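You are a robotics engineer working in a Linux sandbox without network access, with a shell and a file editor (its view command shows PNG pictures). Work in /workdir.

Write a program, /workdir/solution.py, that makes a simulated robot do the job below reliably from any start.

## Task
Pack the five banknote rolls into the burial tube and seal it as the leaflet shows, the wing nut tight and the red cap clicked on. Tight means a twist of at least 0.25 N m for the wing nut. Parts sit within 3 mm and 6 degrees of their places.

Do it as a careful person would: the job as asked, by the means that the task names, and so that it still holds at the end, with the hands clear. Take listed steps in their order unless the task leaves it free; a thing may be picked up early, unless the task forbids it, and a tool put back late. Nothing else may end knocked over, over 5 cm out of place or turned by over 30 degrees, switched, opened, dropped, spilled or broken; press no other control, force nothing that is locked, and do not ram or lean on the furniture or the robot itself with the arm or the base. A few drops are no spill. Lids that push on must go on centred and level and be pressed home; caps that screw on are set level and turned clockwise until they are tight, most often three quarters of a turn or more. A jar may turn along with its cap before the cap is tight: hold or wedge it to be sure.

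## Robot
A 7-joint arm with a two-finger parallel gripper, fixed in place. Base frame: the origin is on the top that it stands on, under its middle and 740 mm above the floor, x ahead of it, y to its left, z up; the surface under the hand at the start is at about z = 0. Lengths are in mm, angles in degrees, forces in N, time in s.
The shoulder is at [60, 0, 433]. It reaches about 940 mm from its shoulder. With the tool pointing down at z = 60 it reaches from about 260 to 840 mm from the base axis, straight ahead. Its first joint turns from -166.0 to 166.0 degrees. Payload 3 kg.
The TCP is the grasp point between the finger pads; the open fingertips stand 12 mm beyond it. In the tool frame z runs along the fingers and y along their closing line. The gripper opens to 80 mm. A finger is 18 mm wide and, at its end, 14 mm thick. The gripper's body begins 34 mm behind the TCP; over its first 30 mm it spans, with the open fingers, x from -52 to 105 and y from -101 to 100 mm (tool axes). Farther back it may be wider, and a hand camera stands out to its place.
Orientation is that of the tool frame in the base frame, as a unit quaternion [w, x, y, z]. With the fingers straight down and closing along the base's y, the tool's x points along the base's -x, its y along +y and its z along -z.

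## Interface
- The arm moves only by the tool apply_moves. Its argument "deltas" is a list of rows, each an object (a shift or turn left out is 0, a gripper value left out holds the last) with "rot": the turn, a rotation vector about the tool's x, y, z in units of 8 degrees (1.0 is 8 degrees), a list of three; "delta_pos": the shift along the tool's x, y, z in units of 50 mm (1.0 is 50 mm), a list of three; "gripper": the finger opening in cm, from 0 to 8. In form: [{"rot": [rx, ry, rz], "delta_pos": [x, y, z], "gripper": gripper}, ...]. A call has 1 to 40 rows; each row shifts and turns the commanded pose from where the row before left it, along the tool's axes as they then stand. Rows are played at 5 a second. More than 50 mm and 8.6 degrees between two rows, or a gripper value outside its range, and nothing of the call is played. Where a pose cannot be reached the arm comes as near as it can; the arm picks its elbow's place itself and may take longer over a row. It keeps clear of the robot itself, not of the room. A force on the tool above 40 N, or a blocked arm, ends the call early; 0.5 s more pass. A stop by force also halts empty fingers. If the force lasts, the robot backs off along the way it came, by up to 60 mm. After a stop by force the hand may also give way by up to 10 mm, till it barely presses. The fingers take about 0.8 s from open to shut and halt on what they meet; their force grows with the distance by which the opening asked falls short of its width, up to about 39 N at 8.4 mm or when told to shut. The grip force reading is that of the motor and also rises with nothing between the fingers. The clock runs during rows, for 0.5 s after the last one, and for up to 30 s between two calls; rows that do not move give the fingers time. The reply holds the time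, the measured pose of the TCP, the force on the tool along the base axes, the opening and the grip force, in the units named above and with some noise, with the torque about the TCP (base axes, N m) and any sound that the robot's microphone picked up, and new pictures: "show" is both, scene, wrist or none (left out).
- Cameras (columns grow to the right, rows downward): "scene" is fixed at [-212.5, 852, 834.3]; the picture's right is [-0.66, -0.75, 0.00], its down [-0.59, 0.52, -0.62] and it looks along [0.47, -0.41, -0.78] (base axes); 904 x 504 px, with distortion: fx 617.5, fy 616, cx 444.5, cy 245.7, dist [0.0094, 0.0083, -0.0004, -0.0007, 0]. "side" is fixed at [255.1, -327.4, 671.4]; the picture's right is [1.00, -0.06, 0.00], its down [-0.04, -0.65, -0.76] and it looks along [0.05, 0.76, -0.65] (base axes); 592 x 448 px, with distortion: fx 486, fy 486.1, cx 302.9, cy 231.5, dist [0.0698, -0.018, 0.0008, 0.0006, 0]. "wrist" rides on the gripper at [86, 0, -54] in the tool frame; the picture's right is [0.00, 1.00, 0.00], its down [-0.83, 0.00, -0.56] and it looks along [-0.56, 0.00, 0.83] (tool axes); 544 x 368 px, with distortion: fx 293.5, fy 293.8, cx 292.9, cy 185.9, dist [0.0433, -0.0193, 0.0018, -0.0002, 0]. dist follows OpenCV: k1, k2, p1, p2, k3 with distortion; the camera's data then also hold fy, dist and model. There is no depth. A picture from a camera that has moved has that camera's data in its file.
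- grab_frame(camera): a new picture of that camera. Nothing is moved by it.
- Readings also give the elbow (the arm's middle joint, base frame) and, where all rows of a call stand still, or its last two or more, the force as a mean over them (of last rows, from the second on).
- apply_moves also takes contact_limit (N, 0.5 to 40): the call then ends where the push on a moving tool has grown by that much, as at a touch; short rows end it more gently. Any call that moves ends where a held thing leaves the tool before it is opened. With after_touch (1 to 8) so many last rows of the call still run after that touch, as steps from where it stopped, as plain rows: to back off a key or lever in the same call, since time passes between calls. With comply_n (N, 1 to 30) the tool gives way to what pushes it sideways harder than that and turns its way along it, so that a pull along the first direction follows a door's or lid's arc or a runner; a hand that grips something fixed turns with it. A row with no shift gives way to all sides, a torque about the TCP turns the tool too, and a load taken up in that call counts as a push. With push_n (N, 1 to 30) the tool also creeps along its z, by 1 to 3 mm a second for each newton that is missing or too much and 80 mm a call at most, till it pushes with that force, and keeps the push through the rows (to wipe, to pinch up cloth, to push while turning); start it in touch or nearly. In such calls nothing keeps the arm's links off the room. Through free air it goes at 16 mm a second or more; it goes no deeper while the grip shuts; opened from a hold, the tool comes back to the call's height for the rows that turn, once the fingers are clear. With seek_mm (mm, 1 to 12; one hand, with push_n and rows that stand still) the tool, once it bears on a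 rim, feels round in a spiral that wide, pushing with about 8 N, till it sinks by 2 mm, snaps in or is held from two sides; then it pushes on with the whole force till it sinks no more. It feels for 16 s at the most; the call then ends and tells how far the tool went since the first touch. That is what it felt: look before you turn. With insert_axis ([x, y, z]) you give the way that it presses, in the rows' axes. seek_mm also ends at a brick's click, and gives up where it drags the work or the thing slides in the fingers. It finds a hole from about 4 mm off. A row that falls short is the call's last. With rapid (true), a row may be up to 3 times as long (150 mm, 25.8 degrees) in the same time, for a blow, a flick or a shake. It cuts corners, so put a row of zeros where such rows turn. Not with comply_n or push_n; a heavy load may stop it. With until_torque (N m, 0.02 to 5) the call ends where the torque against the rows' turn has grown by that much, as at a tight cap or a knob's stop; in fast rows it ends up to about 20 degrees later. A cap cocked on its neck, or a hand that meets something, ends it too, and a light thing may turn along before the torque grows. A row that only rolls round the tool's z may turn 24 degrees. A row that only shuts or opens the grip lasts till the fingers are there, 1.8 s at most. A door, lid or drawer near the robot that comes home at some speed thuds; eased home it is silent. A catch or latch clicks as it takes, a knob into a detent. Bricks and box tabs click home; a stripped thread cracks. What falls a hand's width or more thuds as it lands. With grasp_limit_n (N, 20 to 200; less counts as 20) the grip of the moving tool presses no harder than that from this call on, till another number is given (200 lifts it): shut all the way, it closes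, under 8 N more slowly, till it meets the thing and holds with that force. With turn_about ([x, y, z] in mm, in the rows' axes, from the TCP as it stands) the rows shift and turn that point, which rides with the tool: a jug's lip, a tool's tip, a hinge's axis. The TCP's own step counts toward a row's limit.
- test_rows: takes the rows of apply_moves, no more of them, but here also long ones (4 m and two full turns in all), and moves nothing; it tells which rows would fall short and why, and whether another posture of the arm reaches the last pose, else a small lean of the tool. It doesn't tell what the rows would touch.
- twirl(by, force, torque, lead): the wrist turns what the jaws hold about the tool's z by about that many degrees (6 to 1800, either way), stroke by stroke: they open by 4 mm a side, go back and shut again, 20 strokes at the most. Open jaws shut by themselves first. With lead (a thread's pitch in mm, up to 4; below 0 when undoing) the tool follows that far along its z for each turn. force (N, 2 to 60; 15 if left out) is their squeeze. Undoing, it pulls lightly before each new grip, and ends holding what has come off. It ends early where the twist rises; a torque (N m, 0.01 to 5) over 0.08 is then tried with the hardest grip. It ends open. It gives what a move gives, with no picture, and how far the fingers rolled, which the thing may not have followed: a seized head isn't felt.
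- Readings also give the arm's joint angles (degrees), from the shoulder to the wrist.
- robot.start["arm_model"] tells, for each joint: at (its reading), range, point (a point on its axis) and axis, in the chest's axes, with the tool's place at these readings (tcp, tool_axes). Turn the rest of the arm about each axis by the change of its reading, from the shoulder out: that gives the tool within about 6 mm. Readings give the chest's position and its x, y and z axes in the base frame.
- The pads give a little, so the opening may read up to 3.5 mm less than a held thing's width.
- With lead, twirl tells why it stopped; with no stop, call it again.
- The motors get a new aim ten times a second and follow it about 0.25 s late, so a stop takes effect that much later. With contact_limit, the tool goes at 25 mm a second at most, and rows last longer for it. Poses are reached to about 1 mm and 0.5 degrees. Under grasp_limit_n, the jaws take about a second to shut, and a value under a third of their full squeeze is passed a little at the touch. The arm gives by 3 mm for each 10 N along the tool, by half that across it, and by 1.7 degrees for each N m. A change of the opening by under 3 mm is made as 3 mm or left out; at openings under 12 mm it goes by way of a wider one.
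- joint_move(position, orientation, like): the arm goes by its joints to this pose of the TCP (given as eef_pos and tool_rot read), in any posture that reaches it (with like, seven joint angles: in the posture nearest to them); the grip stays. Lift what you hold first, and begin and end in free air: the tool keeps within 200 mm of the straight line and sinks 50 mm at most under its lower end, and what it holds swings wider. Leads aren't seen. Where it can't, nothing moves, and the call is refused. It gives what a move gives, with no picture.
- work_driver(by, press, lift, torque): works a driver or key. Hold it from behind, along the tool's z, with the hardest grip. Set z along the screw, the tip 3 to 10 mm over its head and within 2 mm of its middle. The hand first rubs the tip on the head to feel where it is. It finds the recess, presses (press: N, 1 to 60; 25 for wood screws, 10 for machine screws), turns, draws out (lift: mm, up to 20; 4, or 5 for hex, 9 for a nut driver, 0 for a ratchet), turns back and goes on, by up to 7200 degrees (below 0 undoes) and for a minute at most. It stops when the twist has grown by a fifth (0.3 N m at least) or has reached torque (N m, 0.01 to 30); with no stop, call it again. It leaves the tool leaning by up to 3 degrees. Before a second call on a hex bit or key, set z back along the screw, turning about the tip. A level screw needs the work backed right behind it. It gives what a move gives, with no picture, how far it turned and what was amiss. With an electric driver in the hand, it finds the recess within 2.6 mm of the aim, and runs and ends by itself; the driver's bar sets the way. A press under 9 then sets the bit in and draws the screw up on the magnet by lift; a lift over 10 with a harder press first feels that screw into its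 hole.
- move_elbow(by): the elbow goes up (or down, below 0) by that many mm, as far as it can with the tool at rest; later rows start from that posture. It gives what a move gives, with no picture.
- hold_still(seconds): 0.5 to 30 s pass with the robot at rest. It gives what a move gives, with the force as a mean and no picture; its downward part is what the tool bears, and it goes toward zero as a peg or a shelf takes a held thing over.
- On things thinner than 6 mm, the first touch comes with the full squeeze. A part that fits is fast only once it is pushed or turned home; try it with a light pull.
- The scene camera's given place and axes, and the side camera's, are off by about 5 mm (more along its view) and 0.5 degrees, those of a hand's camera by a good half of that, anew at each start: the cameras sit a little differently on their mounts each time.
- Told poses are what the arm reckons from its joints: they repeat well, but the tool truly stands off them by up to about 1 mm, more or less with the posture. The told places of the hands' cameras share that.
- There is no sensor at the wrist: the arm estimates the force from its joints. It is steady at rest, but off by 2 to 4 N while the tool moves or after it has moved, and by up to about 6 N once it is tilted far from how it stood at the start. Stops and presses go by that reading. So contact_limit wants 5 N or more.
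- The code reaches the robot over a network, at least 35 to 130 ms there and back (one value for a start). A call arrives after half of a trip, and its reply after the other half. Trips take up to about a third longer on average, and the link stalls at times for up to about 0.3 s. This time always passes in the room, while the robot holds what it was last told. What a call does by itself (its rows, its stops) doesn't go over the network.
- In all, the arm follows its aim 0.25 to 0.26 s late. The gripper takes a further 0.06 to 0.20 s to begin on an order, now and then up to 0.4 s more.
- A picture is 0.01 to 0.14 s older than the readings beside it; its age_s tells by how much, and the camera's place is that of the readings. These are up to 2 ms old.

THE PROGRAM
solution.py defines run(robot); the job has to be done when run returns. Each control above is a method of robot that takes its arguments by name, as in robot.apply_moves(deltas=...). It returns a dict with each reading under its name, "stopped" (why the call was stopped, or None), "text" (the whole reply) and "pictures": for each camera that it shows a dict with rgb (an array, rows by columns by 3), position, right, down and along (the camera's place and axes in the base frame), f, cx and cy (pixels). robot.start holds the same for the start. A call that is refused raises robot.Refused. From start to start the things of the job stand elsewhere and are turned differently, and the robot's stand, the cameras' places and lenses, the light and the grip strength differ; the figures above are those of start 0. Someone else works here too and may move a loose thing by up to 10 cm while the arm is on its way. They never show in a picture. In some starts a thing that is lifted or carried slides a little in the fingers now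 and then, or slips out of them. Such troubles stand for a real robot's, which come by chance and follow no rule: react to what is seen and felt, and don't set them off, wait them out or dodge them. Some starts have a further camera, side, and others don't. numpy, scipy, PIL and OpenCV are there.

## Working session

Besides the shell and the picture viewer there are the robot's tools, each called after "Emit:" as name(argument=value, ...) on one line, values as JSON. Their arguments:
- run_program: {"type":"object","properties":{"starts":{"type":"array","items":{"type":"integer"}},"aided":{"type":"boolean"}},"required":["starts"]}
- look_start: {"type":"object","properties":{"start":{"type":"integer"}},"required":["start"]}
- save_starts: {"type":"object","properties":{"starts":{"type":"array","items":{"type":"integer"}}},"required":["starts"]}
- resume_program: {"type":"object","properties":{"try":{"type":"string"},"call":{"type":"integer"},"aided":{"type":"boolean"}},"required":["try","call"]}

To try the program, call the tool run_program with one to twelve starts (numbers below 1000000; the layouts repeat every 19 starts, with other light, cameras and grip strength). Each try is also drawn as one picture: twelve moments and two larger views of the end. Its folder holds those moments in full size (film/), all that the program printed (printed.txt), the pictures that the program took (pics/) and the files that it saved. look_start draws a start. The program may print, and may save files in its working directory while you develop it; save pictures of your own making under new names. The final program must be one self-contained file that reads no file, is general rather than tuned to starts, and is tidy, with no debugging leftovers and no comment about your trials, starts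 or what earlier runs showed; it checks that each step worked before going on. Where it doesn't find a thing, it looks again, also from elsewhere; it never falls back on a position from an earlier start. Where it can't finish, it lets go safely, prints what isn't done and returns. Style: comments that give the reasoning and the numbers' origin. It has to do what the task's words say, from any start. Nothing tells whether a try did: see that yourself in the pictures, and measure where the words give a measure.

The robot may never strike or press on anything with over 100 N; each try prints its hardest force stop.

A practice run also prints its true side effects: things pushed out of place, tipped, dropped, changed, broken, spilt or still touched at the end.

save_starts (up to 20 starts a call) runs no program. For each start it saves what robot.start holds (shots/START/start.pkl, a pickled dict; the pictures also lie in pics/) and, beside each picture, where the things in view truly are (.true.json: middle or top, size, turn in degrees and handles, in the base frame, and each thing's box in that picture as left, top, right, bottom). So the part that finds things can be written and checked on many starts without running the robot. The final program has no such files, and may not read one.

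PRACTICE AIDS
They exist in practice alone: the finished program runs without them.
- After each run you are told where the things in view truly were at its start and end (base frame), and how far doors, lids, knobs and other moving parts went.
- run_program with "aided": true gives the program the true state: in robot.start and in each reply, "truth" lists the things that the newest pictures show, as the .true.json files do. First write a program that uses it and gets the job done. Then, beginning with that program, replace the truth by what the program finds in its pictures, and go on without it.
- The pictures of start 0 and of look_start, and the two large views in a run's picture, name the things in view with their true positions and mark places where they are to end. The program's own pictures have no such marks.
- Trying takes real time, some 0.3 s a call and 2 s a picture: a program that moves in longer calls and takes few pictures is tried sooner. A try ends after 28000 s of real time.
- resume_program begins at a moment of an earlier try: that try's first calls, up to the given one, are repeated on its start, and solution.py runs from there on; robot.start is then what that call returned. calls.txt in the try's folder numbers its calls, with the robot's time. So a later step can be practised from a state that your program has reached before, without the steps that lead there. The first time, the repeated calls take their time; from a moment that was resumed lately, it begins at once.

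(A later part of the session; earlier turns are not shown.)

```bash
cd /workdir && cut -c1-200 runs/024_start95/log.txt | grep -v " stack " | head -60
```

```text
#180 379s examined roll d[-48.3  71.    0. ] r[ 0.1 -0.3 20.4] E[ 2.2 -5.6 -0.1] t90/90 merit=0.44
#180 379s ends roll d[0. 0. 0.] r[0. 0. 0.] E[ 2.2 -5.6 -0.1] t90/90 clear=4.110607624053955
#183 383s examined roll d[-50.6  76.   -0. ] r[ 0.  -0.1 20.4] E[-0.2 -0.6 -0.1] t90/90 merit=0.41
#183 383s ends roll d[0. 0. 0.] r[0. 0. 0.] E[-0.2 -0.6 -0.1] t90/90 clear=19.60919952392578
#183 383s rake p[175.6 815.7 149.5] w80.0 g0.1 F[-0.9  1.7 -0.2] take=22.99 leave=500.27 lean=43 w=3.0
#186 403s relocated pipe d[ 0.3  0.4 -0. ] r[-0. -0. -0.] E[-0.2  0.2  0. ] t0/0 merit=0.67 sights=0.88
#188 405s relocated pipe d[-0.1  0.2  0. ] r[ 0. -0. -0.] E[-0.3  0.4  0. ] t0/0 merit=0.66 sights=0.75
#191 409s gripped p[416.5 195.6 114.7] w3.9 g33.8 F[-1.5 -0.6  0.2] off[-0.5  0.1 -0.4] 
#195 418s in hand pipe d[-0.4 -1.4  0.1] r[-0.1 -0.1  0. ] E[ 0.  -1.  -1.1] t0/0 merit=0.49
#198 430s raked p[106.6 793.4 117.5] w3.9 g33.0 F[ 0.1  0.1 -3.6] way=[-70.7 -70.7   0. ]
   #201 SOUND ['heard: thud']
   #201 STOP joint_move: the held thing left the tool; the commanded pose is now the measured one
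#205 447s examined roll d[-2.7 13.4 -0. ] r[-0.   0.1 11. ] E[-0.6 -0.9 -0.1] t90/90 merit=0.49
#205 447s ends roll d[0. 0. 0.] r[0. 0. 0.] E[-0.6 -0.9 -0.1] t90/90 clear=5.294355392456055
#207 450s examined roll d[-2.6 13.5 -0. ] r[-0.   0.1 11. ] E[-0.5 -0.8 -0.1] t90/90 merit=0.48
#207 450s ends roll d[0. 0. 0.] r[0. 0. 0.] E[-0.5 -0.8 -0.1] t90/90 clear=13.103059768676758
#207 450s restage p[141.3 787.4 147.3] w11.0 g0.1 F[-0.9 -1.2 -1.4] place=[235.3 353.3  19.9] take=14.79 leave=23.1 lean=-13 w=65.1
#209 462s relocated roll d[-0.1  0.5  0. ] r[ 0.  -0.   0.1] E[-0.6 -0.3 -0.1] t90/90 merit=0.41 sights=1.0
#211 464s relocated roll d[ 0.1 -0.   0. ] r[ 0.   0.  -0.1] E[-0.5 -0.3 -0.1] t90/90 merit=0.34 sights=1.0
#214 468s gripped p[166.6 802.1  18.8] w64.4 g25.7 F[ 2.  -0.7 -1. ] off[-0.1 -0.3 -0. ] 
#217 475s in hand roll d[-0.5 -0.2  0.2] r[0.2 0.4 0.5] E[-0.8  0.2  0.3] t90/90 merit=0.42
   #219 STOP apply_moves: stopped in row 11: the force on the tool changed by as much as was asked; the commanded pose now lies on the row's line, as far along as the tool got
#219 479s lowered p[207.4 370.   27.5] w64.4 g25.3 F[-0.3 -2.  -1. ] off[-0.3 -0.1  0.6] lift=0.0
#221 482s plan roll p[207.8 369.2 154.3] w73.4 g0.1 F[-0.7  0.  -0.2] take=21.86 leave=39.27 lean=-43 w=24.0
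#224 489s relocated roll d[-0.8 -2.2  0. ] r[ 0.  -0.  -0.7] E[ 0.4  0.3 -0.1] t90/90 merit=0.38 sights=1.0
#226 490s relocated roll d[-0.5  0.3  0. ] r[-0. -0.  0.] E[-0.1  0.6 -0.1] t90/90 merit=0.41 sights=1.0
#229 495s gripped p[186.6 379.   24.1] w23.0 g24.7 F[-1.8  0.3  0.3] off[ 0.2 -0.1 -0.7] 
#233 504s in hand roll d[ 0.6  1.1 -0. ] r[ 0.7 -0.3  0. ] E[-0.7 -0.1  0.5] t1/1 merit=0.39
#235 507s in hand roll d[0.3 0.9 0.2] r[ 0.9 -0.8  0. ] E[0.1 1.1 1.4] t1/0 merit=0.41
#235 507s cups carrier d[0.3 0.2 0. ] r[-0.  -0.  -1.6] E[-0.7 -0.9  1.1] t0/0 like=0.36 sights=0.62 off=-6.54
#237 510s lowered p[364.4 434.4 116.7] w23.0 g24.6 F[-0.4  1.3 -2.8] off[-0.1  0.2 10.8] lift=11.0
#239 512s cups carrier d[-0.  -0.1  0. ] r[-0.   0.   0.2] E[-0.3 -0.4  0.7] t0/0 like=0.36 sights=0.58 off=-6.3
#240 513s cranked p[359.4 436.2 117.4] w23.0 g25.5 F[-1.  -0.2 -2.1] off=-6.3
#241 514s cups carrier d[-0.1 -0.   0. ] r[-0.  0.  7.] E[-0.2 -0.1  0.8] t0/0 like=0.34 sights=0.56 off=0.72
#244 519s placed roll d[ 0.7 -0.6  0.5] r[ 0.1  0.1 -0.8] E[-0.5 -1.   0. ] t0/0 merit=0.0 sights=0.0 free=0.0 dz=4.0 tilt=0.1
#246 522s placed roll d[-0.7 -0.6  0. ] r[-0.   0.  -0.7] E[-1.9 -0.9 -0.4] t0/0 merit=0.49 sights=0.76 free=0.5 dz=2.48 tilt=0.92
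== roll at call 246
#249 527s cups carrier d[-0.2  0.3  0. ] r[ 0.  -0.  -0.9] E[-0.9 -0.5  0.3] t0/0 like=0.33 sights=0.53 off=-0.17
#249 527s square p[337.8 436.8 237.1] w80.0 g0.0 F[-0.1 -1.1 -0.4] off=-0.17
== roll at call 249
#251 530s examined pipe d[  0.6 -15.3   0. ] r[  0.  -0. -30.] E[-0.8 -0.5  0. ] t0/0 merit=0.67
#253 534s examined pipe d[ -0.2 -15.5   0. ] r[ -0.  -0. -30.] E[-1.7 -0.7  0. ] t0/0 merit=0.65
#253 534s plan pipe p[462.6 205.5 259.2] w80.0 g0.0 F[-0.6 -1.1 -0.8] take=17.41 leave=11.72 lean=43 w=3.0
#255 545s relocated pipe d[1.  0.3 0. ] r[ 0. -0. -0.] E[-0.7 -0.4  0. ] t0/0 merit=0.68 sights=0.88
#257 547s relocated pipe d[-0.   0.2  0. ] r[ 0.  0. -0.] E[-0.7 -0.2  0. ] t0/0 merit=0.66 sights=0.75
#260 551s gripped p[416.9 179.6 114.9] w3.9 g33.2 F[-2.  -1.8 -1.9] off[-0.7 -0.2 -0.2] 
#263 555s in hand pipe d[ 1.2 -0.2 -0.5] r[-0.  -0.1  0. ] E[ 0.4  0.6 -0.5] t0/0 merit=0.44
#265 558s in hand pipe d[-0.1 -0.5  0.1] r[-0.   0.1 -0. ] E[-0.2 -0.1 -0.3] t0/0 merit=0.47
#267 567s lowered p[347.7 346.8 131.4] w3.9 g33.2 F[-0.2  0.2 -3.2] off[-0.6  0.3 -0.1] lift=0.38
#270 572s placed pipe d[ 0.2 -0.7 -0.6] r[-0.1 -0.   0.1] E[ 0.2 -0.8 -0.7] t0/0 merit=0.62 sights=0.61 free=0.63 dz=-0.04 tilt=0.64
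== pipe at call 270
```

View /workdir/runs/024_start95/film.png

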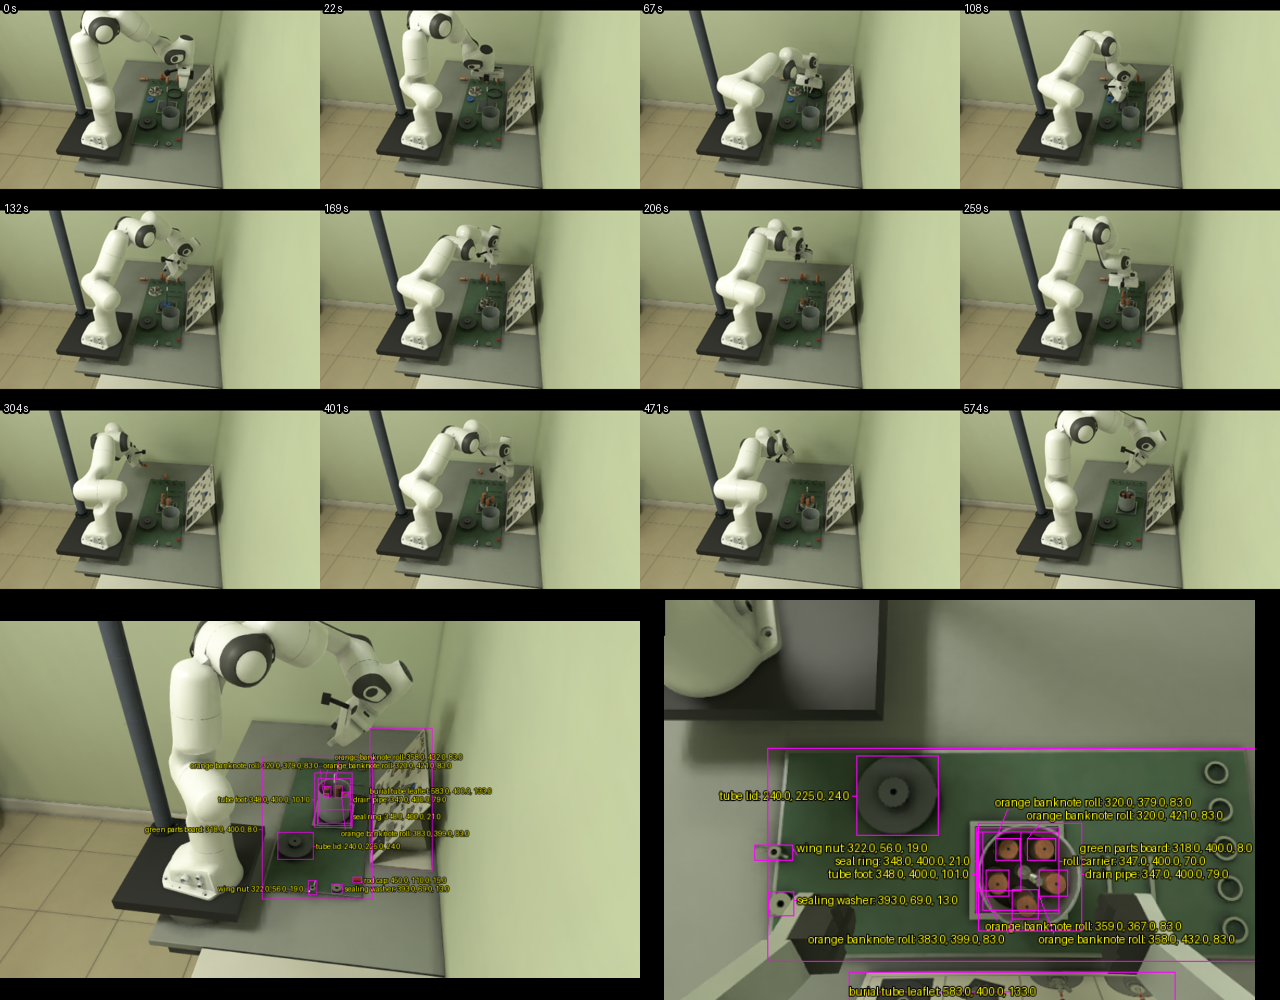

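```bash
cd /workdir; wc -l src/*; cat src/a_geo.py src/b_parts.py
```

```text
   296 src/a_geo.py
    59 src/b_parts.py
   292 src/c_arm.py
   210 src/d_eye.py
   280 src/e_find.py
   222 src/f_bench.py
   195 src/g_plan.py
   185 src/h_hand.py
   416 src/i_job.py
  2155 total
"""Pack five banknote rolls into the burial tube and seal it, in the leaflet's order:
seal ring, drying puck, roll carrier, rolls, pipe, lid, washer, wing nut, red cap.

Every part is a small solid model. The models are fitted to the edges in the hand camera's
pictures, and the same models keep the hand and the arm clear of things. Sizes of parts and of
the hand were measured in close pictures. Units: mm, degrees, N; poses are 4 x 4 matrices.
"""
import itertools
import re
from functools import cached_property, lru_cache, partial

import cv2
import numpy as np
from scipy.spatial import ConvexHull
from scipy.spatial.transform import Rotation

X, Y, Z = np.eye(3)
inv, norm = np.linalg.inv, np.linalg.norm


class Trouble(Exception):
    """A step did not work as planned; it may be tried again after a new look."""


# ---------------------------------------------------------------------------------------------
# Poses

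def pose(rotation=np.eye(3), place=(0, 0, 0)):
    T = np.eye(4)
    T[:3, :3], T[:3, 3] = rotation, place
    return T


def shift(vector):
    return pose(place=vector)


def turn(vector):
    """The pose of a rotation vector in degrees."""
    return pose(Rotation.from_rotvec(vector, degrees=True).as_matrix())


def spin(axis, angle):
    """Rotation matrices about a coordinate axis (0, 1 or 2), for any array of angles."""
    c, s = np.cos(np.radians(angle)), np.sin(np.radians(angle))
    i, j = (axis + 1) % 3, (axis + 2) % 3
    R = np.zeros(np.shape(angle) + (3, 3))
    R[..., axis, axis], R[..., i, i], R[..., j, j], R[..., j, i], R[..., i, j] = 1, c, c, s, -s
    return R


def put(T, points):
    """Points carried by a pose, or by each of an array of poses."""
    points = np.asarray(points, float)
    if T.ndim == 2:
        return points @ T[:3, :3].T + T[:3, 3]
    return points @ np.swapaxes(T[..., :3, :3], -1, -2) + T[..., None, :3, 3]


def unit(v):
    return v / (norm(v, axis=-1, keepdims=True) + 1e-9)


def wrap(angle, period=360):
    return (angle + period / 2) % period - period / 2


def heading_of(v):
    return np.degrees(np.arctan2(v[1], v[0]))


def tilt_of(T):
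    return np.degrees(np.arccos(np.clip(T[2, 2], -1, 1)))


def twist(A, B):
    """The rotation vector from pose A to pose B, in A's axes."""
    return Rotation.from_matrix(A[:3, :3].T @ B[:3, :3]).as_rotvec(degrees=True)


def swing(a, b):
    """The shortest turn that takes direction a to direction b."""
    axis = np.cross(a, b)
    return turn(unit(axis) * np.degrees(np.arctan2(norm(axis), np.dot(a, b))))


def about(point, T):
    """The motion T made about a point instead of the origin."""
    return shift(point) @ T @ shift(-np.asarray(point))


def raised(T, height):
    return shift(Z * height) @ T


def between(A, B, stride, sweep):
    """Poses after A up to B, no more than stride mm and sweep degrees apart."""
    way, bend = B[:3, 3] - A[:3, 3], twist(A, B)
    count = max(1, int(np.ceil(max(norm(way) / stride, norm(bend) / sweep) - 1e-6)))
    return [shift(way * k / count) @ A @ turn(bend * k / count) for k in range(1, count + 1)]


def stance(heading, lean=0.0):
    """A tool pose with the fingers down. The hand camera looks toward the heading; with lean
    above 0 the hand leans that way, which lifts the camera's side."""
    return pose(spin(2, heading) @ spin(1, lean) @ np.diag([-1.0, 1.0, -1.0]))


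# ---------------------------------------------------------------------------------------------
# Solids

def line_points(a, b, pitch):
    """Points along a line, short of its ends, with their tangents."""
    a, b = np.asarray(a, float), np.asarray(b, float)
    count = max(1, int(norm(b - a) / pitch))
    return a + np.outer((np.arange(count) + 0.5) / count, b - a), np.tile(unit(b - a), (count, 1))


class Tube:
    """A rod, ring or cone along z: radius below (and on top), from z0 to z1, with a bore."""

    def __init__(self, radius, z0, z1, bore=0.0, top=None, at=(0.0, 0.0)):
        self.radius, self.z0, self.z1, self.bore, self.at = radius, z0, z1, bore, np.array(at)
        self.slope = 0.0 if top is None else (top - radius) / (z1 - z0)

    def radius_at(self, z):
        return self.radius + self.slope * (z - self.z0)

    def distance(self, P):
        rho, z = np.hypot(P[..., 0] - self.at[0], P[..., 1] - self.at[1]), P[..., 2]
        side = rho - (self.radius_at(np.clip(z, self.z0, self.z1)) if self.slope else self.radius)
        if self.bore:
            side = np.maximum(side, self.bore - rho)
        end = np.maximum(self.z0 - z, z - self.z1)
        return np.where((side > 0) & (end > 0), np.hypot(side, end), np.maximum(side, end))

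    def blocks(self, P, D, grow):
        """Whether the lines from P to P + D pass through the solid, grown by so much."""
        p, d = P[:, :2] - self.at, D[:, :2]
        a, b = (d * d).sum(1) + 1e-9, (p * d).sum(1)
        radius = min(self.radius, self.radius_at(self.z1)) + grow
        half = np.sqrt(np.maximum(b * b - a * ((p * p).sum(1) - radius ** 2), 0))
        ends = (np.array([[self.z0 - grow], [self.z1 + grow]]) - P[:, 2]) / (D[:, 2] + 1e-9)
        first = np.maximum(np.maximum((-b - half) / a, ends.min(0)), 0)
        last = np.minimum(np.minimum((-b + half) / a, ends.max(0)), 1)
        widest = np.maximum(norm(p + d * first[:, None], axis=1), norm(p + d * last[:, None], axis=1))
        return (first < last) & (widest > (self.bore and self.bore - grow))

    def creases(self, pitch):
        for z in (self.z0, self.z1):
            for r in filter(None, (self.radius_at(z), self.bore)):
                a = np.linspace(0, 2 * np.pi, max(12, int(2 * np.pi * r / pitch)), endpoint=False)
                out = np.c_[np.cos(a), np.sin(a), 0 * a]
                yield np.r_[self.at, z] + r * out, np.cross(Z, out)

    def limbs(self, eye, pitch):
        """The two lines where the round side turns away from the eye."""
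        off = eye[:2] - self.at
        cosine = self.radius_at(eye[2]) / (norm(off) + 1e-9)
        if abs(cosine) < 1:
            for a in np.arctan2(off[1], off[0]) + np.arccos(cosine) * np.array([1, -1]):
                out = np.array([np.cos(a), np.sin(a)])
                ends = [np.r_[self.at + out * self.radius_at(z), z] for z in (self.z0, self.z1)]
                yield line_points(*ends, pitch)


class Block:
    """The convex solid round some corners. Its distance errs on the near side."""

    def __init__(self, corners):
        self.corners = np.array(corners, float)
        self.planes = np.unique(ConvexHull(self.corners).equations.round(4) + 0.0, axis=0)

    def distance(self, P):
        flat = self.planes[:, :3] @ P.reshape(-1, 3).T + self.planes[:, 3:]
        return flat.max(0).reshape(P.shape[:-1])

    def blocks(self, P, D, grow):
        outside, rate = self.planes[:, :3] @ P.T + self.planes[:, 3:] - grow, self.planes[:, :3] @ D.T + 1e-9
        meets = -outside / rate
        return np.where(rate < 0, meets, 0).max(0, initial=0) < np.where(rate > 0, meets, 1).min(0, initial=1)

    def creases(self, pitch):
        on = np.abs(self.corners @ self.planes[:, :3].T + self.planes[:, 3]) < 0.1
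        for i, j in itertools.combinations(range(len(on)), 2):
            if (on[i] & on[j]).sum() >= 2:
                yield line_points(self.corners[i], self.corners[j], pitch)

    def limbs(self, eye, pitch):
        return ()


def box(xs, ys, zs):
    return Block(list(itertools.product(xs, ys, zs)))


def prism(outline, ys):
    """An outline of (x, z) points drawn out along y."""
    return Block([(x, y, z) for x, z in outline for y in ys])


def rectangle(half_x, half_y, z, x=0.0, y=0.0):
    corners = [(x + i * half_x, y + j * half_y, z) for i, j in ((1, 1), (-1, 1), (-1, -1), (1, -1))]
    return list(zip(corners, corners[1:] + corners[:1]))


def joined(pieces):
    return tuple(np.concatenate(column) for column in zip(*pieces))


class Shape:
    """Solids that move as one. pitch is the spacing of their edge points, tint their colour;
    lines, if given, are the only edges that pictures are searched for. Above the height dome,
    edges are rounded off and show only against the background."""

    def __init__(self, solids, pitch=50.0, name=None, tint=None, lines=None, dome=np.inf):
        self.solids, self.pitch, self.name, self.tint, self.dome = solids, pitch, name, tint, dome
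        self.skin, tangents = joined(piece for s in solids for piece in s.creases(pitch))
        self.drawn = lines is not None
        self.edges = (joined(line_points(a, b, pitch) for a, b in lines) if self.drawn
                      else (self.skin, tangents))
        extent = np.concatenate([self.skin] + [s.corners for s in solids if isinstance(s, Block)])
        self.low, self.high = extent.min(0), extent.max(0)
        self.middle = (self.low + self.high) / 2
        self.radius = norm(extent - self.middle, axis=1).max()

    def distance(self, P):
        return np.min([s.distance(P) for s in self.solids], axis=0)

    def blocks(self, P, eye, grow=-0.15):
        return np.any([s.blocks(P, eye - P, grow) for s in self.solids], axis=0)

    def outline(self, eye):
        """The edge points and tangents that an eye (in the shape's frame) can see."""
        if self.drawn:
            return self.edges
        P, T = joined([self.edges] + [p for s in self.solids for p in s.limbs(eye, self.pitch)])
        keep = ~self.blocks(P, eye) & (norm(np.cross(unit(eye - P), T), axis=1) > 0.3)
        soft = P[:, 2] > self.dome
        if soft.any():
            keep[soft] &= ~self.blocks(P[soft], 2 * P[soft] - eye)
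        return P[keep], T[keep]


class Thing:
    """A shape at a pose in the base frame. One in doubt needs a close look before it is taken."""

    def __init__(self, shape, T, doubt=False):
        self.shape, self.T, self.name, self.doubt = shape, T, shape.name, doubt

    def moved(self, motion):
        return Thing(self.shape, motion @ self.T)

    @property
    def middle(self):
        return put(self.T, self.shape.middle)

    @cached_property
    def skin(self):
        return put(self.T, self.shape.skin)

    @cached_property
    def bounds(self):
        corners = put(self.T, list(itertools.product(*zip(self.shape.low, self.shape.high))))
        return corners.min(0), corners.max(0)


def gap(points, things, radii=0.0, far=40.0):
    """For each set of points (the last axis but one), the least distance to any of the things.
    Gaps wider than far are of no interest."""
    least = np.full(points.shape[:-1], far) + radii
    flat, out = points.reshape(-1, 3), least.reshape(-1)
    slack = far + np.max(radii)
    low, high = flat.min(0) - slack, flat.max(0) + slack
    for thing in things:
        shape = thing.shape
        if (thing.bounds[0] > high).any() or (thing.bounds[1] < low).any():
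            continue
        local = thing.T[:3, :3].T @ flat.T - (thing.T[:3, 3] @ thing.T[:3, :3])[:, None]
        near = np.flatnonzero(((local > shape.low[:, None] - slack)
                               & (local < shape.high[:, None] + slack)).all(0))
        if len(near):
            out[near] = np.minimum(out[near], shape.distance(local[:, near].T))
    return (least - radii).min(-1)


def hidden(points, eye, things, grow=-0.15):
    """Which points lie behind any of the things, as seen from the eye."""
    out, rays = np.zeros(len(points), bool), unit(points - eye)
    for thing in things:
        near = np.flatnonzero(norm(np.cross(rays, thing.middle - eye), axis=1) < thing.shape.radius + grow + 1)
        if len(near):
            back = inv(thing.T)
            out[near] |= thing.shape.blocks(put(back, points[near]), put(back, eye), grow)
    return out

# ---------------------------------------------------------------------------------------------
# The kit. A part's origin is the middle of its underside, with z up as in the leaflet.

BORE = 4.3                                  # all that goes on the 8 mm rod has this hole
CUPS = [put(turn(Z * 72 * k), X * 35.1) for k in range(5)]
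CUP_FLOOR, CUP_RIM = 4.0, 21.5
WING = [(8.2, 1.3), (22.4, 8.2), (24.7, 18.0), (20.1, 21.3), (8.2, 11.5)]

SHAPES = {shape.name: shape for shape in (
    Shape([Tube(58, 0, 6, bore=52.1)], 6, "ring"),
    Shape([Tube(27, 0, 14, bore=4.5)], 3, "puck", "blue"),
    Shape([Tube(50.5, 0, CUP_FLOOR, bore=BORE), Tube(8, CUP_FLOOR, 48, bore=BORE)]
          + [Tube(15.15, CUP_FLOOR, CUP_RIM, bore=12.65, at=c[:2]) for c in CUPS], 5, "carrier"),
    Shape([Tube(10.7, 0, 2, top=12), Tube(12, 2, 63), Tube(12, 63, 65, top=10.7), Tube(1.7, -0.1, 65.1)],
          2.5, "roll", "orange"),
    Shape([Tube(55.2, 0, 110, bore=52.1)], 6, "pipe"),
    Shape([Tube(51.5, 0, 10, bore=BORE), Tube(57.8, 10, 16, bore=BORE), Tube(20.5, 16, 31.5, bore=BORE)], 4, "lid"),
    Shape([Tube(15, 0, 9, bore=4.4)], 2, "washer"),
    Shape([Tube(9.3, 0, 12, bore=4.2), Tube(9.3, 12, 13, bore=4.2, top=8.1), prism(WING, (-1.8, 1.8)),
           prism([(-x, z) for x, z in WING], (-1.8, 1.8))], 1.8, "nut"),
    Shape([Tube(7.4, 0, 20.5, bore=4), Tube(7.4, 20.5, 23, top=4)], 1.5, "cap", "red", dome=20))}

SMALL = ("washer", "nut", "cap")

# The foot: a square plate, the spigot that ring and pipe go round, and the rod.
PLATE, SPIGOT, ROD_TIP = 10.0, 24.0, 186.0
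FOOT = Shape([box((-60, 60), (-60, 60), (0, PLATE)), Tube(51.5, PLATE, SPIGOT, top=49.3),
              Tube(4, SPIGOT, ROD_TIP)], 5)

# Where each part's underside comes to rest, above the foot's: the heights of the parts under it.
# The nut slides down to where its thread takes, and is then screwed down onto the washer.
SEATS = {"ring": PLATE, "puck": SPIGOT, "carrier": SPIGOT + 14, "pipe": PLATE + 6, "lid": 116.0,
         "washer": 147.5, "nut": 164.0, "cap": 177.4}
NUT_DOWN, THREAD_PITCH = 156.5, 1.25        # an M8 thread

# The board's frame: the origin is on the table under its middle, x points to the leaflet, y along
# the board. Fixed on it are the foot's frame, two rails for the ring and five roll holders.
BOARD_TOP, RAIL_TOP, BOARD_HALF = 8.0, 14.0, np.array([150.0, 350.0])
FOOT_PLACE = np.array([30.0, 0.0, BOARD_TOP])
RAILS = [box((12, 128), (y - 3, y + 3), (BOARD_TOP, RAIL_TOP)) for y in (130, 190)]
HOLDERS = [Tube(17, BOARD_TOP, 16, bore=12.8, at=(x, 295)) for x in range(-110, 111, 55)]
BOARD = Shape([box((-150, 150), (-350, 350), (0, BOARD_TOP))], 10,
              lines=rectangle(144, 344, BOARD_TOP) + rectangle(68.6, 68.6, 16, 30)
              + rectangle(60.8, 60.8, 16, 30))
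FRAME = Shape([box((-38.6, 98.6), (-68.6, 68.6), (BOARD_TOP, 16))], 4,
              lines=rectangle(68.6, 68.6, 16, 30) + rectangle(60.8, 60.8, 16, 30))
FITTINGS = Shape(RAILS + HOLDERS, 6)

# The leaflet leans back at 60 degrees on a prop; the origin is under its lower edge.
CARD = [(0, -210, 5), (0, 210, 5), (148, 210, 266), (148, -210, 266)]
LEAFLET = Shape([prism([(-3, 0), (195, 0), (153, 266), (148, 266)], (-210, 210))], 10,
                lines=list(zip(CARD, CARD[1:] + CARD[:1])))
LEAFLET_PLACE = np.array([169.5, 0.0, 0.0])

# The table, and the two walls of the corner it stands in (the board's frame).
TABLE = Shape([box((-1500, 1500), (-1500, 1500), (-300, 0))], 500)
WALLS = Shape([box((365, 900), (-1500, 1500), (0, 1500)), box((-1500, 900), (620, 1200), (0, 1500))], 500)
```

```bash
cd /workdir; cat src/i_job.py
```

```text
# ---------------------------------------------------------------------------------------------
# The job

# The hand cannot follow these parts all the way down beside the rod; they slide the rest (mm).
FALL = {"ring": 25, "puck": 65, "carrier": 20, "roll": 11}

TIGHT_TWIST = 0.5       # N m: twice the 0.25 asked for, as one reading is only good to 0.15
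WINGS_CLEAR = 62        # the opening that lets the jaws swing round the wings


class Job(Hands):
    def goals(self, name):
        if name == "roll":
            # The cups on the robot's side are hardest to reach, so they are filled while the
            # cups beside them are still empty.
            cups = sorted((self.built[2].T @ shift(cup + Z * CUP_FLOOR) for cup in CUPS), key=lambda T: norm(T[:3, 3] - SHOULDER))
            free = [T for T in cups if gap(put(T, [30 * Z]), self.built[3:]) > 10]
            return [Goal(free[0], CUP_RIM - CUP_FLOOR, (0, FALL[name]))]
        return [Goal(self.foot.T @ shift(Z * SEATS[name]) @ turn(Z * yaw), ROD_TIP - SEATS[name], (0, FALL.get(name, 3)), peek=True)
                for yaw in (range(0, 180, 15) if name == "nut" else [0])]

    # -- Finding the next part

    def examine(self, name, place, *old):
        """Close looks for a part near a place: from above, then at a slant, which tells its height
        and which end is which. What is found takes the old one's place among the loose things."""
        views, facing, thing, others = [], None, None, self.screens(*old)
        for lean in (25, 2, 2):
            views.append(self.look_at(place, 215 if SHAPES[name].radius < 40 else 300, facing, 180, lean))
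            found = self.search(name, views, place, old)
            if thing:       # what the earlier looks made of it stays in the running
                thing = fit(thing, views, others, [2, 2, 2, 3, 3, 3], (2, 1.5))
                found.append(self.settled(merit_of(thing, views, others), thing, views, others))
            merit, thing = max(found, key=lambda f: f[0], default=(0, None))
            self.trace("examined", thing=(old or [thing])[0], found=thing, views=views, merit=merit)
            if merit < (0.5 if len(views) == 1 else 1) * sure(name):
                break
            place, lying, clear = thing.middle, abs(thing.T[2, 2]) < 0.7, 1
            if name == "cap" or name == "roll" and lying:
                thing, clear = right_way_up(thing, views, others)
                self.trace("ends", thing=thing, found=thing, views=views, clear=clear)
            needed = 3 if name in ("washer", "nut") and tilt_of(thing.T) > 1 else 2
            if len(views) >= needed and (clear >= 1 or len(views) == 3):
                self.loose = [t for t in self.loose if t not in old] + [thing]
                return True
            # The cap's hole shows from its ends; its dome and a roll's print show from the sides.
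            endwise = name == "cap" and len(views) == 1
            facing = heading_of(thing.T[:, 2]) + 90 * (not endwise) if lying else heading_of(-self.arm.tool[:, 0]) + 90
        self.loose = [t for t in self.loose if t not in old]
        return False

    def find(self, name):
        """The parts of this name that are surely seen. If there are none, those in doubt get a
        close look; then the whole table is searched again, each time from elsewhere."""
        def known(doubt):
            return [t for t in self.loose if t.name == name and t.doubt == doubt]

        for thing in () if known(False) else known(True):
            self.examine(name, thing.middle, thing)
        for x, facing in ((0, 90), (-170, 0), (150, 0)):
            if known(False):
                break
            for _, guess in self.search(name, self.sweep(x, facing))[:3]:
                if self.examine(name, guess.middle):
                    break
        return known(False)

    # -- Getting it into the hand

    def free_places(self, shape, *but):
        """Open places on the board, the most open and the best to reach first."""
        grid = put(self.board.T, level_grid(np.arange(-110, 111, 20.0), np.arange(-310, 311, 20.0), BOARD_TOP)).reshape(-1, 3)
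        things = self.things(self.table, self.board, *but)
        low, high = (gap(grid[:, None] + Z * z, things, far=far) for z, far in ((8, 70), (110, 160)))
        merit = low + 0.5 * high - 0.15 * np.abs(norm(grid - SHOULDER * [1, 1, 0], axis=1) - 400)
        inside = (BOARD_HALF - np.abs(put(inv(self.board.T), grid)[:, :2])).min(1)
        places = []
        for k in np.argsort(-merit):
            if min(low[k] - 10, inside[k] + 8) > shape.high[0] and all(norm(grid[k] - p) > 70 for p in places):
                places.append(grid[k])
        return places[:5]

    def rests(self, shape, *but):
        """Goals at open places: first standing, then also lying for the parts that can."""
        lying = turned([tipped(LYING[shape.name])], 60) if shape.name in LYING else []
        for attitudes in (turned(UPRIGHT, 30 if shape.name in SYMMETRY else 360, SYMMETRY.get(shape.name, 360)), lying):
            for place, R in itertools.product(self.free_places(shape, *but), attitudes):
                yield Goal(pose(R, place - R @ shape.middle * [1, 1, 0] - Z * (shape.skin @ R[2]).min()), fall=(0, 8))

    def stopover(self, shape, plan_for, goals, *but):
        """What plan_for makes of the first rest from which the part can be taken to its goal;
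        failing that, of the first rest that it can reach at all."""
        fallback = None
        for rest in self.rests(shape, *but):
            plan = plan_for([rest])
            if plan and Choice([Thing(shape, rest.T)], self.things(*but), self.arm.q).transfer(goals):
                return plan
            fallback = fallback or plan
        return fallback

    def pulls(self, roll):
        """The level moves, of up to 12 cm, that are free for the arm, the held pipe and a roll in it."""
        arm, things = self.arm, self.things(roll)
        pipe, fixed = self.held.moved(arm.aim), self.things(roll, self.table, self.board)
        for heading in range(0, 360, 15):
            ways = np.outer(np.arange(10, 121, 10), spin(2, heading) @ X)
            tools = np.array([shift(way) @ arm.aim for way in ways])
            trail = follow(arm.q[None], tools)[0, 1:]
            free = ((gap(pipe.skin + ways[:, None], fixed) > 2) & (room(tools, arm.width, things) > TIGHT)
                    & (gap(roll.skin + 3 * Z + ways[:, None], things) > 1)
                    & (arm_gap(trail, things) > ARM_MARGIN) & (headroom(trail).min(1) > 0))
            yield from ways[np.logical_and.accumulate(free)]

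    def rake(self, roll):
        """Draw a roll that is beyond the fingers' reach toward the robot, with the pipe held over
        it like a beaker. The pipe's rim keeps 3 mm above the board, which is under a roll's middle."""
        arm, pipes = self.arm, self.find("pipe")
        offsets = level_grid(*[np.arange(-21, 22, 7.0)] * 2, BOARD_TOP + 3).reshape(-1, 3)
        over = [Thing(SHAPES["pipe"], shift(roll.middle * [1, 1, 0] + offset)) for offset in offsets]
        goals = [Goal(pipe.T, cost=norm(pipe.middle - SHOULDER) / 2) for pipe in over
                 if gap(roll.skin, [pipe]) > 6 and gap(pipe.skin, self.things(self.table, self.board)) > 4]
        plan = Choice(pipes, self.things(), arm.q).transfer(goals)
        if not plan:
            raise Trouble("a roll is beyond the hand's reach")
        pipe, berth = plan[0], plan[3]
        self.trace("rake", hold=plan[1], take=plan[2].cost, leave=plan[3].cost)
        self.take(*plan[:3])
        self.travel(berth.q)
        seat = self.aim_load(berth)
        arm.glide(raised(seat, berth.top[2, 3] - seat[2, 3]))
        arm.glide(seat, speed=25, contact_limit=TOUCH)
        way = min(self.pulls(roll), key=lambda way: norm(roll.middle + way - SHOULDER), default=0 * Z)
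        arm.glide(shift(way) @ seat, shift(way - 4 * unit(way)) @ seat, speed=20, contact_limit=TOUCH)
        self.trace("raked", way=way)
        self.replace(roll, Thing(roll.shape, shift(way) @ roll.T, doubt=True))
        arm.glide(raised(arm.aim, berth.top[2, 3] - seat[2, 3]), speed=60)
        self.set_aside(Goal(pipe.T, fall=(0, 8)))

    def fetch(self, name):
        """Take a part in a hold that gets it to its place; returns the berth there. If there is no
        such hold, the part is first set down at an open place."""
        for _ in range(4):
            parts, goals = self.find(name), self.goals(name)
            choice = Choice(parts, self.things(), self.arm.q, self.shunned)
            plan = choice.transfer(goals)
            if plan:
                self.trace("plan " + name, hold=plan[1], take=plan[2].cost, leave=plan[3].cost)
                self.take(*plan[:3])
                return plan[3]
            plan = self.stopover(SHAPES[name], choice.transfer, goals, *parts[:len(parts) == 1])
            if plan:
                self.trace("restage", place=plan[3].goal.T[:3, 3], hold=plan[1], take=plan[2].cost, leave=plan[3].cost)
                self.take(*plan[:3])
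                self.loose.append(self.deliver(plan[3]))
            elif name == "roll" and parts:
                self.rake(parts[0])
            else:
                break
        raise Trouble(f"the hand finds no way to put the {name} in its place")

    def way_to(self, goals):
        """A berth at one of the goals for the load as it sits in the hand now, or None."""
        return best_berth(self.held.shape, Hold(inv(self.held.T), self.hold.width), goals, self.things(), self.arm.q)

    def set_aside(self, *rather):
        """Put the load down at one of these goals, or else at an open place."""
        berth = self.way_to(rather) or self.stopover(self.held.shape, self.way_to, self.goals(self.held.name))
        if not berth:
            raise Trouble(f"there is no place to put the {self.held.name} down")
        thing = self.deliver(berth)
        self.loose.append(Thing(thing.shape, thing.T, doubt=True))

    # -- Putting it in its place

    def carrier_turn(self):
        """By how much the carrier is turned from the leaflet's way, one cup toward the leaflet."""
        return wrap(heading_of(self.built[2].T[:, 0]) - self.heading, 72)

    def crank(self, goal):
        """A roll that goes in off centre turns the carrier; still held, it serves as a crank to
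        turn it back. Its play in the cup takes up one degree."""
        self.arm.move(raised(self.arm.tool, 1), speed=10)       # pressed on, the carrier would tilt
        goal.T = self.watch_carrier(self.look()) @ goal.T
        off = self.carrier_turn()
        if abs(off) > 1.5:
            rod, cup = self.foot.T[:3, 3], goal.T[:3, 3]
            way = put(about(rod, turn(-Z * (off + np.sign(off)))), cup) - cup
            self.arm.move(shift(way) @ self.arm.aim, speed=8, contact_limit=TOUCH, loaded=True)
            self.trace("cranked", off=off)
            goal.T = self.watch_carrier(self.look()) @ goal.T

    def deliver(self, berth):
        """Bring the held part to a berth and leave it there; returns it as it should stand."""
        shape, goal = self.held.shape, berth.goal
        try:
            self.lower(berth, self.bring(berth))
            if goal.depth and shape.name == "roll":
                self.crank(goal)
            if goal.depth and shape.name == "lid":
                self.press(18, 3)     # on top of the 7 N of the landing
        except Trouble:     # what slips out right over its place may still land in it
            if self.grips() or norm((self.held.moved(self.arm.tool).T - goal.T)[:2, 3]) > 10:
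                raise
        self.let_go(berth.top[2, 3])
        return Thing(shape, goal.T @ berth.turned_by)

    def sight(self, thing, view):
        """A part that should be at its place on the stack: as it fits best there, and as it fits
        best hanging higher up, each with its merit."""
        error, others = self.stack_error(view), self.screens()
        seated = fit(thing.moved(error), [view], others, [1, 1, 0.5, 0.5, 0.5, 3], (3, 2, 1.5))
        hung = best_motion(seated, np.array([shift(Z * h) for h in np.arange(4, 70, 1.5)]), [view], others)[1]
        hung = fit(best_motion(hung, shakes(hung.middle, [1, 1, 2, 4, 4, 3]), [view], others)[1], [view], others, [2, 2, 3, 4, 4, 4], (3, 2, 1.5))
        self.trace("placed", thing=thing, found=seated, views=[view], merit=merit_of(seated, [view], others), sights=evidence(seated, [view], others)[1],
                   free=merit_of(hung, [view], others), dz=hung.middle[2] - seated.middle[2], tilt=tilt_of(hung.T))
        return [(merit_of(t, [view], others), unspun(t.moved(inv(error)), thing)) for t in (seated, hung)]

    def confirm(self, thing, share=0.8):
        """See that the part is at its place, if need be from a second side, and count it as built.
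        If it isn't, it counts as loose again."""
        for facing in (None, 90, 135):
            view = (self.look(opening=80) if facing is None else
                    self.look_at(thing.middle, 220, heading_of(-self.arm.tool[:, 0]) + facing, 180, 10))
            (merit, seated), (other, hung) = self.sight(thing, view)
            if other > 1.15 * merit and hung.middle[2] - thing.middle[2] < 3.5 and tilt_of(hung.T) < 6:
                merit, seated = other, hung
            if merit > share * sure(thing.name) and other < 1.15 * merit:
                self.built.append(seated)
                return True
        self.loose.append(hung if other > 1.2 * sure(thing.name) else Thing(thing.shape, thing.T, doubt=True))
        return False

    def add(self, name, attempt):
        """One attempt to put a part in its place. One that is still held is first tried as it is."""
        berth = self.way_to(self.goals(name)) if self.held and self.held.name == name and attempt % 3 else None
        if self.held and not berth:
            self.set_aside()
        if berth or self.find(name):
            return self.confirm(self.deliver(berth or self.fetch(name)))
        print(f"The {name} is not on the table; it may have got to its place after all.")
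        return self.confirm(Thing(SHAPES[name], self.goals(name)[0].T), 0.6)

    def square_carrier(self, attempt):
        """See from above that the full carrier stands square: 3 degrees put a roll 2 mm off its
        place. If it doesn't, the last roll is put in once more, which cranks it."""
        if len(self.built) < 8 and not self.add("roll", attempt):
            return False
        self.watch_carrier(self.look_at(self.built[2].middle, 260))
        self.trace("square", off=self.carrier_turn())
        if abs(self.carrier_turn()) < 3:
            return True
        roll = self.built.pop()
        again = attempt < 3 and Choice([roll], self.things(), self.arm.q).transfer(self.goals("roll"))
        (self.loose if again else self.built).append(roll)
        return not again

    # -- Screwing the nut down and pressing the cap on

    def hover(self, tip, rolls, leans):
        """Go 50 mm over the pose that has the fingertips at a point, turned so that the hand can
        then roll through these angles, and leaning as little as the arm allows; returns that pose.
        A rod near the robot leaves little choice between a folded elbow and the camera mast, so if
        need be the joints may go right to their ends."""
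        for lean, spare in itertools.product(leans, (3, 1, -1)):
            ways = []
            for heading in range(0, 360, 10):
                start = shift(tip) @ stance(heading, lean) @ shift(-Z * FINGERTIP)
                path = [start @ turn(Z * angle) for angle in rolls] + [raised(start, 50)]
                found = best_posture(path, self.things(), self.arm.q, spare)
                ways += [(found[0], found[1][-1], start)] if found else []
            if ways:
                _, q, start = min(ways, key=lambda way: way[0])
                self.travel(q)
                return start
        raise Trouble("the hand cannot get over the rod")

    def watch_nut(self):
        """Measure the nut's turn and height on the rod; returns it as the arm has to aim at it."""
        view, nut = self.look(opening=80), self.built.pop()
        error, others = self.stack_error(view), self.screens()
        down = Thing(nut.shape, error @ self.foot.T @ shift(Z * NUT_DOWN))
        steps = np.array([shift(Z * height) for height in range(9)])
        merit, found = max((best_motion(Thing(nut.shape, down.T @ turn(Z * yaw)), steps, [view], others, "fine")
                            for yaw in range(0, 180, 4)), key=lambda f: f[0])
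        found = fit(found, [view], others, [0.4, 0.4, 1, 0, 0, 3], (2, 1.5))
        self.trace("nut", thing=down, found=found, views=[view], merit=merit_of(found, [view], others))
        seen = merit_of(found, [view], others) > 0.7 * sure("nut")
        self.built.append(found.moved(inv(error)) if seen else nut)
        if not seen:
            raise Trouble("the nut is not seen on the rod")
        return found

    def pull_tight(self):
        """Turn on in small steps while the nut resists; returns whether it is tight. The twist
        grows by about 0.02 N m a degree, and is judged by the mean of four readings."""
        twists = []
        while len(twists) < 4 or len(twists) < 18 and 0.2 < np.mean(twists[-4:]) < TIGHT_TWIST:
            self.arm.move(self.arm.aim @ turn(Z * 3), rest=2, loaded=True)
            twists.append(self.arm.reply["torque"][2])
        self.trace("pulled", twists=str(twists))
        return np.mean(twists[-4:]) >= TIGHT_TWIST

    def stroke(self, start):
        """Grip the hub and roll clockwise to half a turn past start; returns whether it is tight."""
        arm = self.arm
        arm.grip(0, grasp_limit_n=FULL_SQUEEZE)
        if arm.width < self.hold.width - 5:
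            raise Trouble("the nut is not between the fingers")
        for _ in range(8):
            done = 90 + twist(start @ turn(Z * 90), arm.aim)[2]
            marks = [start @ turn(Z * angle) for angle in (90, 180) if angle > done + 2]
            if not marks or not arm.move(*marks, until_torque=0.35, loaded=True):
                break
            if self.pull_tight():
                return True
        return False

    def tighten(self, attempt):
        """Screw the nut down by half turns; after each the jaws are square to the wings again.
        The wrist needs 60 degrees more for the last pull."""
        arm, self.hold = self.arm, HOLDS["nut"][0]
        start = self.hover(put(self.built[-1].T @ self.hold.T, Z * FINGERTIP), (240, 120, 0), [0])
        tool = self.watch_nut().T @ self.hold.T
        square = heading_of((inv(start) @ tool)[:, 0]) % 180
        start = pose(start[:3, :3], tool[:3, 3])
        arm.glide(*(raised(start, 50) @ turn(Z * square * share) for share in (0.5, 1)), opening=WINGS_CLEAR)
        if arm.move((raised(arm.aim, -25), 100), raised(arm.aim, -50), speed=25, contact_limit=TOUCH + 1):
            raise Trouble("the fingers met something on the way to the nut")
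        tight = False
        try:
            # The hand follows the nut down, but stays clear of the washer.
            lowest = put(self.foot.T, Z * NUT_DOWN)[2] + self.hold.T[2, 3]
            for _ in range(18):     # 7.5 mm of thread take 12 half turns
                tight = self.stroke(start)
                if tight:
                    break
                arm.grip(WINGS_CLEAR)
                arm.glide(start @ turn(Z * 90), start, sweep=8 if arm.astray() else 20)
                start = raised(start, -min(THREAD_PITCH / 2, max(0, start[2, 3] - lowest)))
                arm.glide(start, loaded=True)
        finally:
            arm.grip(WINGS_CLEAR)
        arm.glide((raised(arm.aim, 25), 60), raised(arm.aim, 50))
        self.watch_nut()
        return tight and self.built[-1].T[2, 3] - self.foot.T[2, 3] < NUT_DOWN + 2.5

    def click_cap(self, attempt):
        """Press the cap home with the shut fingertips; such fits take up to about 25 N. It is on
        once it has clicked, or if the hardest press still leaves it at the height of its place."""
        arm, home = self.arm, Thing(SHAPES["cap"], self.goals("cap")[0].T)
        tool = self.hover(put(home.T, Z * home.shape.high[2]), [0], (0, 4, 8, 12))
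        tool = self.stack_error(self.look(opening=80)) @ tool
        arm.grip(0, grasp_limit_n=SQUEEZE["cap"])
        arm.glide(raised(tool, 18), speed=60)
        arm.move(raised(tool, -3), speed=12, contact_limit=TOUCH)
        self.trace("touched", goal=tool)
        self.press(min(30 + 3 * attempt, 36), max(0, arm.tool[2, 3] - tool[2, 3]))
        height = arm.tool[2, 3] - tool[2, 3]
        self.trace("cap", goal=tool, clicked=arm.clicked)
        arm.glide(raised(tool, 50), speed=60, loaded=True)
        self.built.pop()
        return self.confirm(home) and (arm.clicked or attempt >= 2 and height < 0.8)

    # -- The whole

    def persist(self, name, work):
        """Try a step till it has worked. After trouble, what was known of the part is in doubt."""
        self.shunned = []
        for attempt in range(7):
            try:
                if work(attempt):
                    return
                print(f"The {name} is not yet as it should be.")
            except (Trouble, self.robot.Refused) as trouble:
                print(f"Trouble with the {name}: {trouble}.")
                self.shunned.append(self.hold)
                self.back_off()
                for thing in self.loose:
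                    thing.doubt |= thing.name == name or self.hold in HOLDS[thing.name]
        raise Trouble(f"seven attempts with the {name} failed")

    def steps(self):
        """The leaflet's steps: what each does, the part it is about, and one attempt at it."""
        for name in ["ring", "puck", "carrier"] + ["roll"] * 5 + ["pipe", "lid", "washer", "nut", "cap"]:
            if name == "pipe":
                yield "square the carrier", "roll", self.square_carrier
            yield f"put the {name} on", name, partial(self.add, name)
            if name == "nut":
                yield "tighten the nut", name, self.tighten
        yield "click the cap home", "cap", self.click_cap

    def withdraw(self):
        """Let go of any load, on something that bears it, and take the hand clear."""
        if self.held:
            try:
                self.set_aside()
            except Trouble:
                self.arm.move(raised(self.arm.tool, -self.arm.tool[2, 3]), speed=25, contact_limit=TOUCH)
                self.let_go(TRAVEL_HEIGHT)
        self.arm.move(raised(self.arm.tool, 60), speed=100)


def run(robot):
    job = Job(robot)
    steps = list(job.steps())
    try:
        job.survey()
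        while steps:
            job.persist(*steps[0][1:])
            steps.pop(0)
        print("The tube is packed and sealed.")
    except Trouble as trouble:
        print(f"Stopped: {trouble}. Not done: {', '.join(step[0] for step in steps)}.")
    job.withdraw()
```

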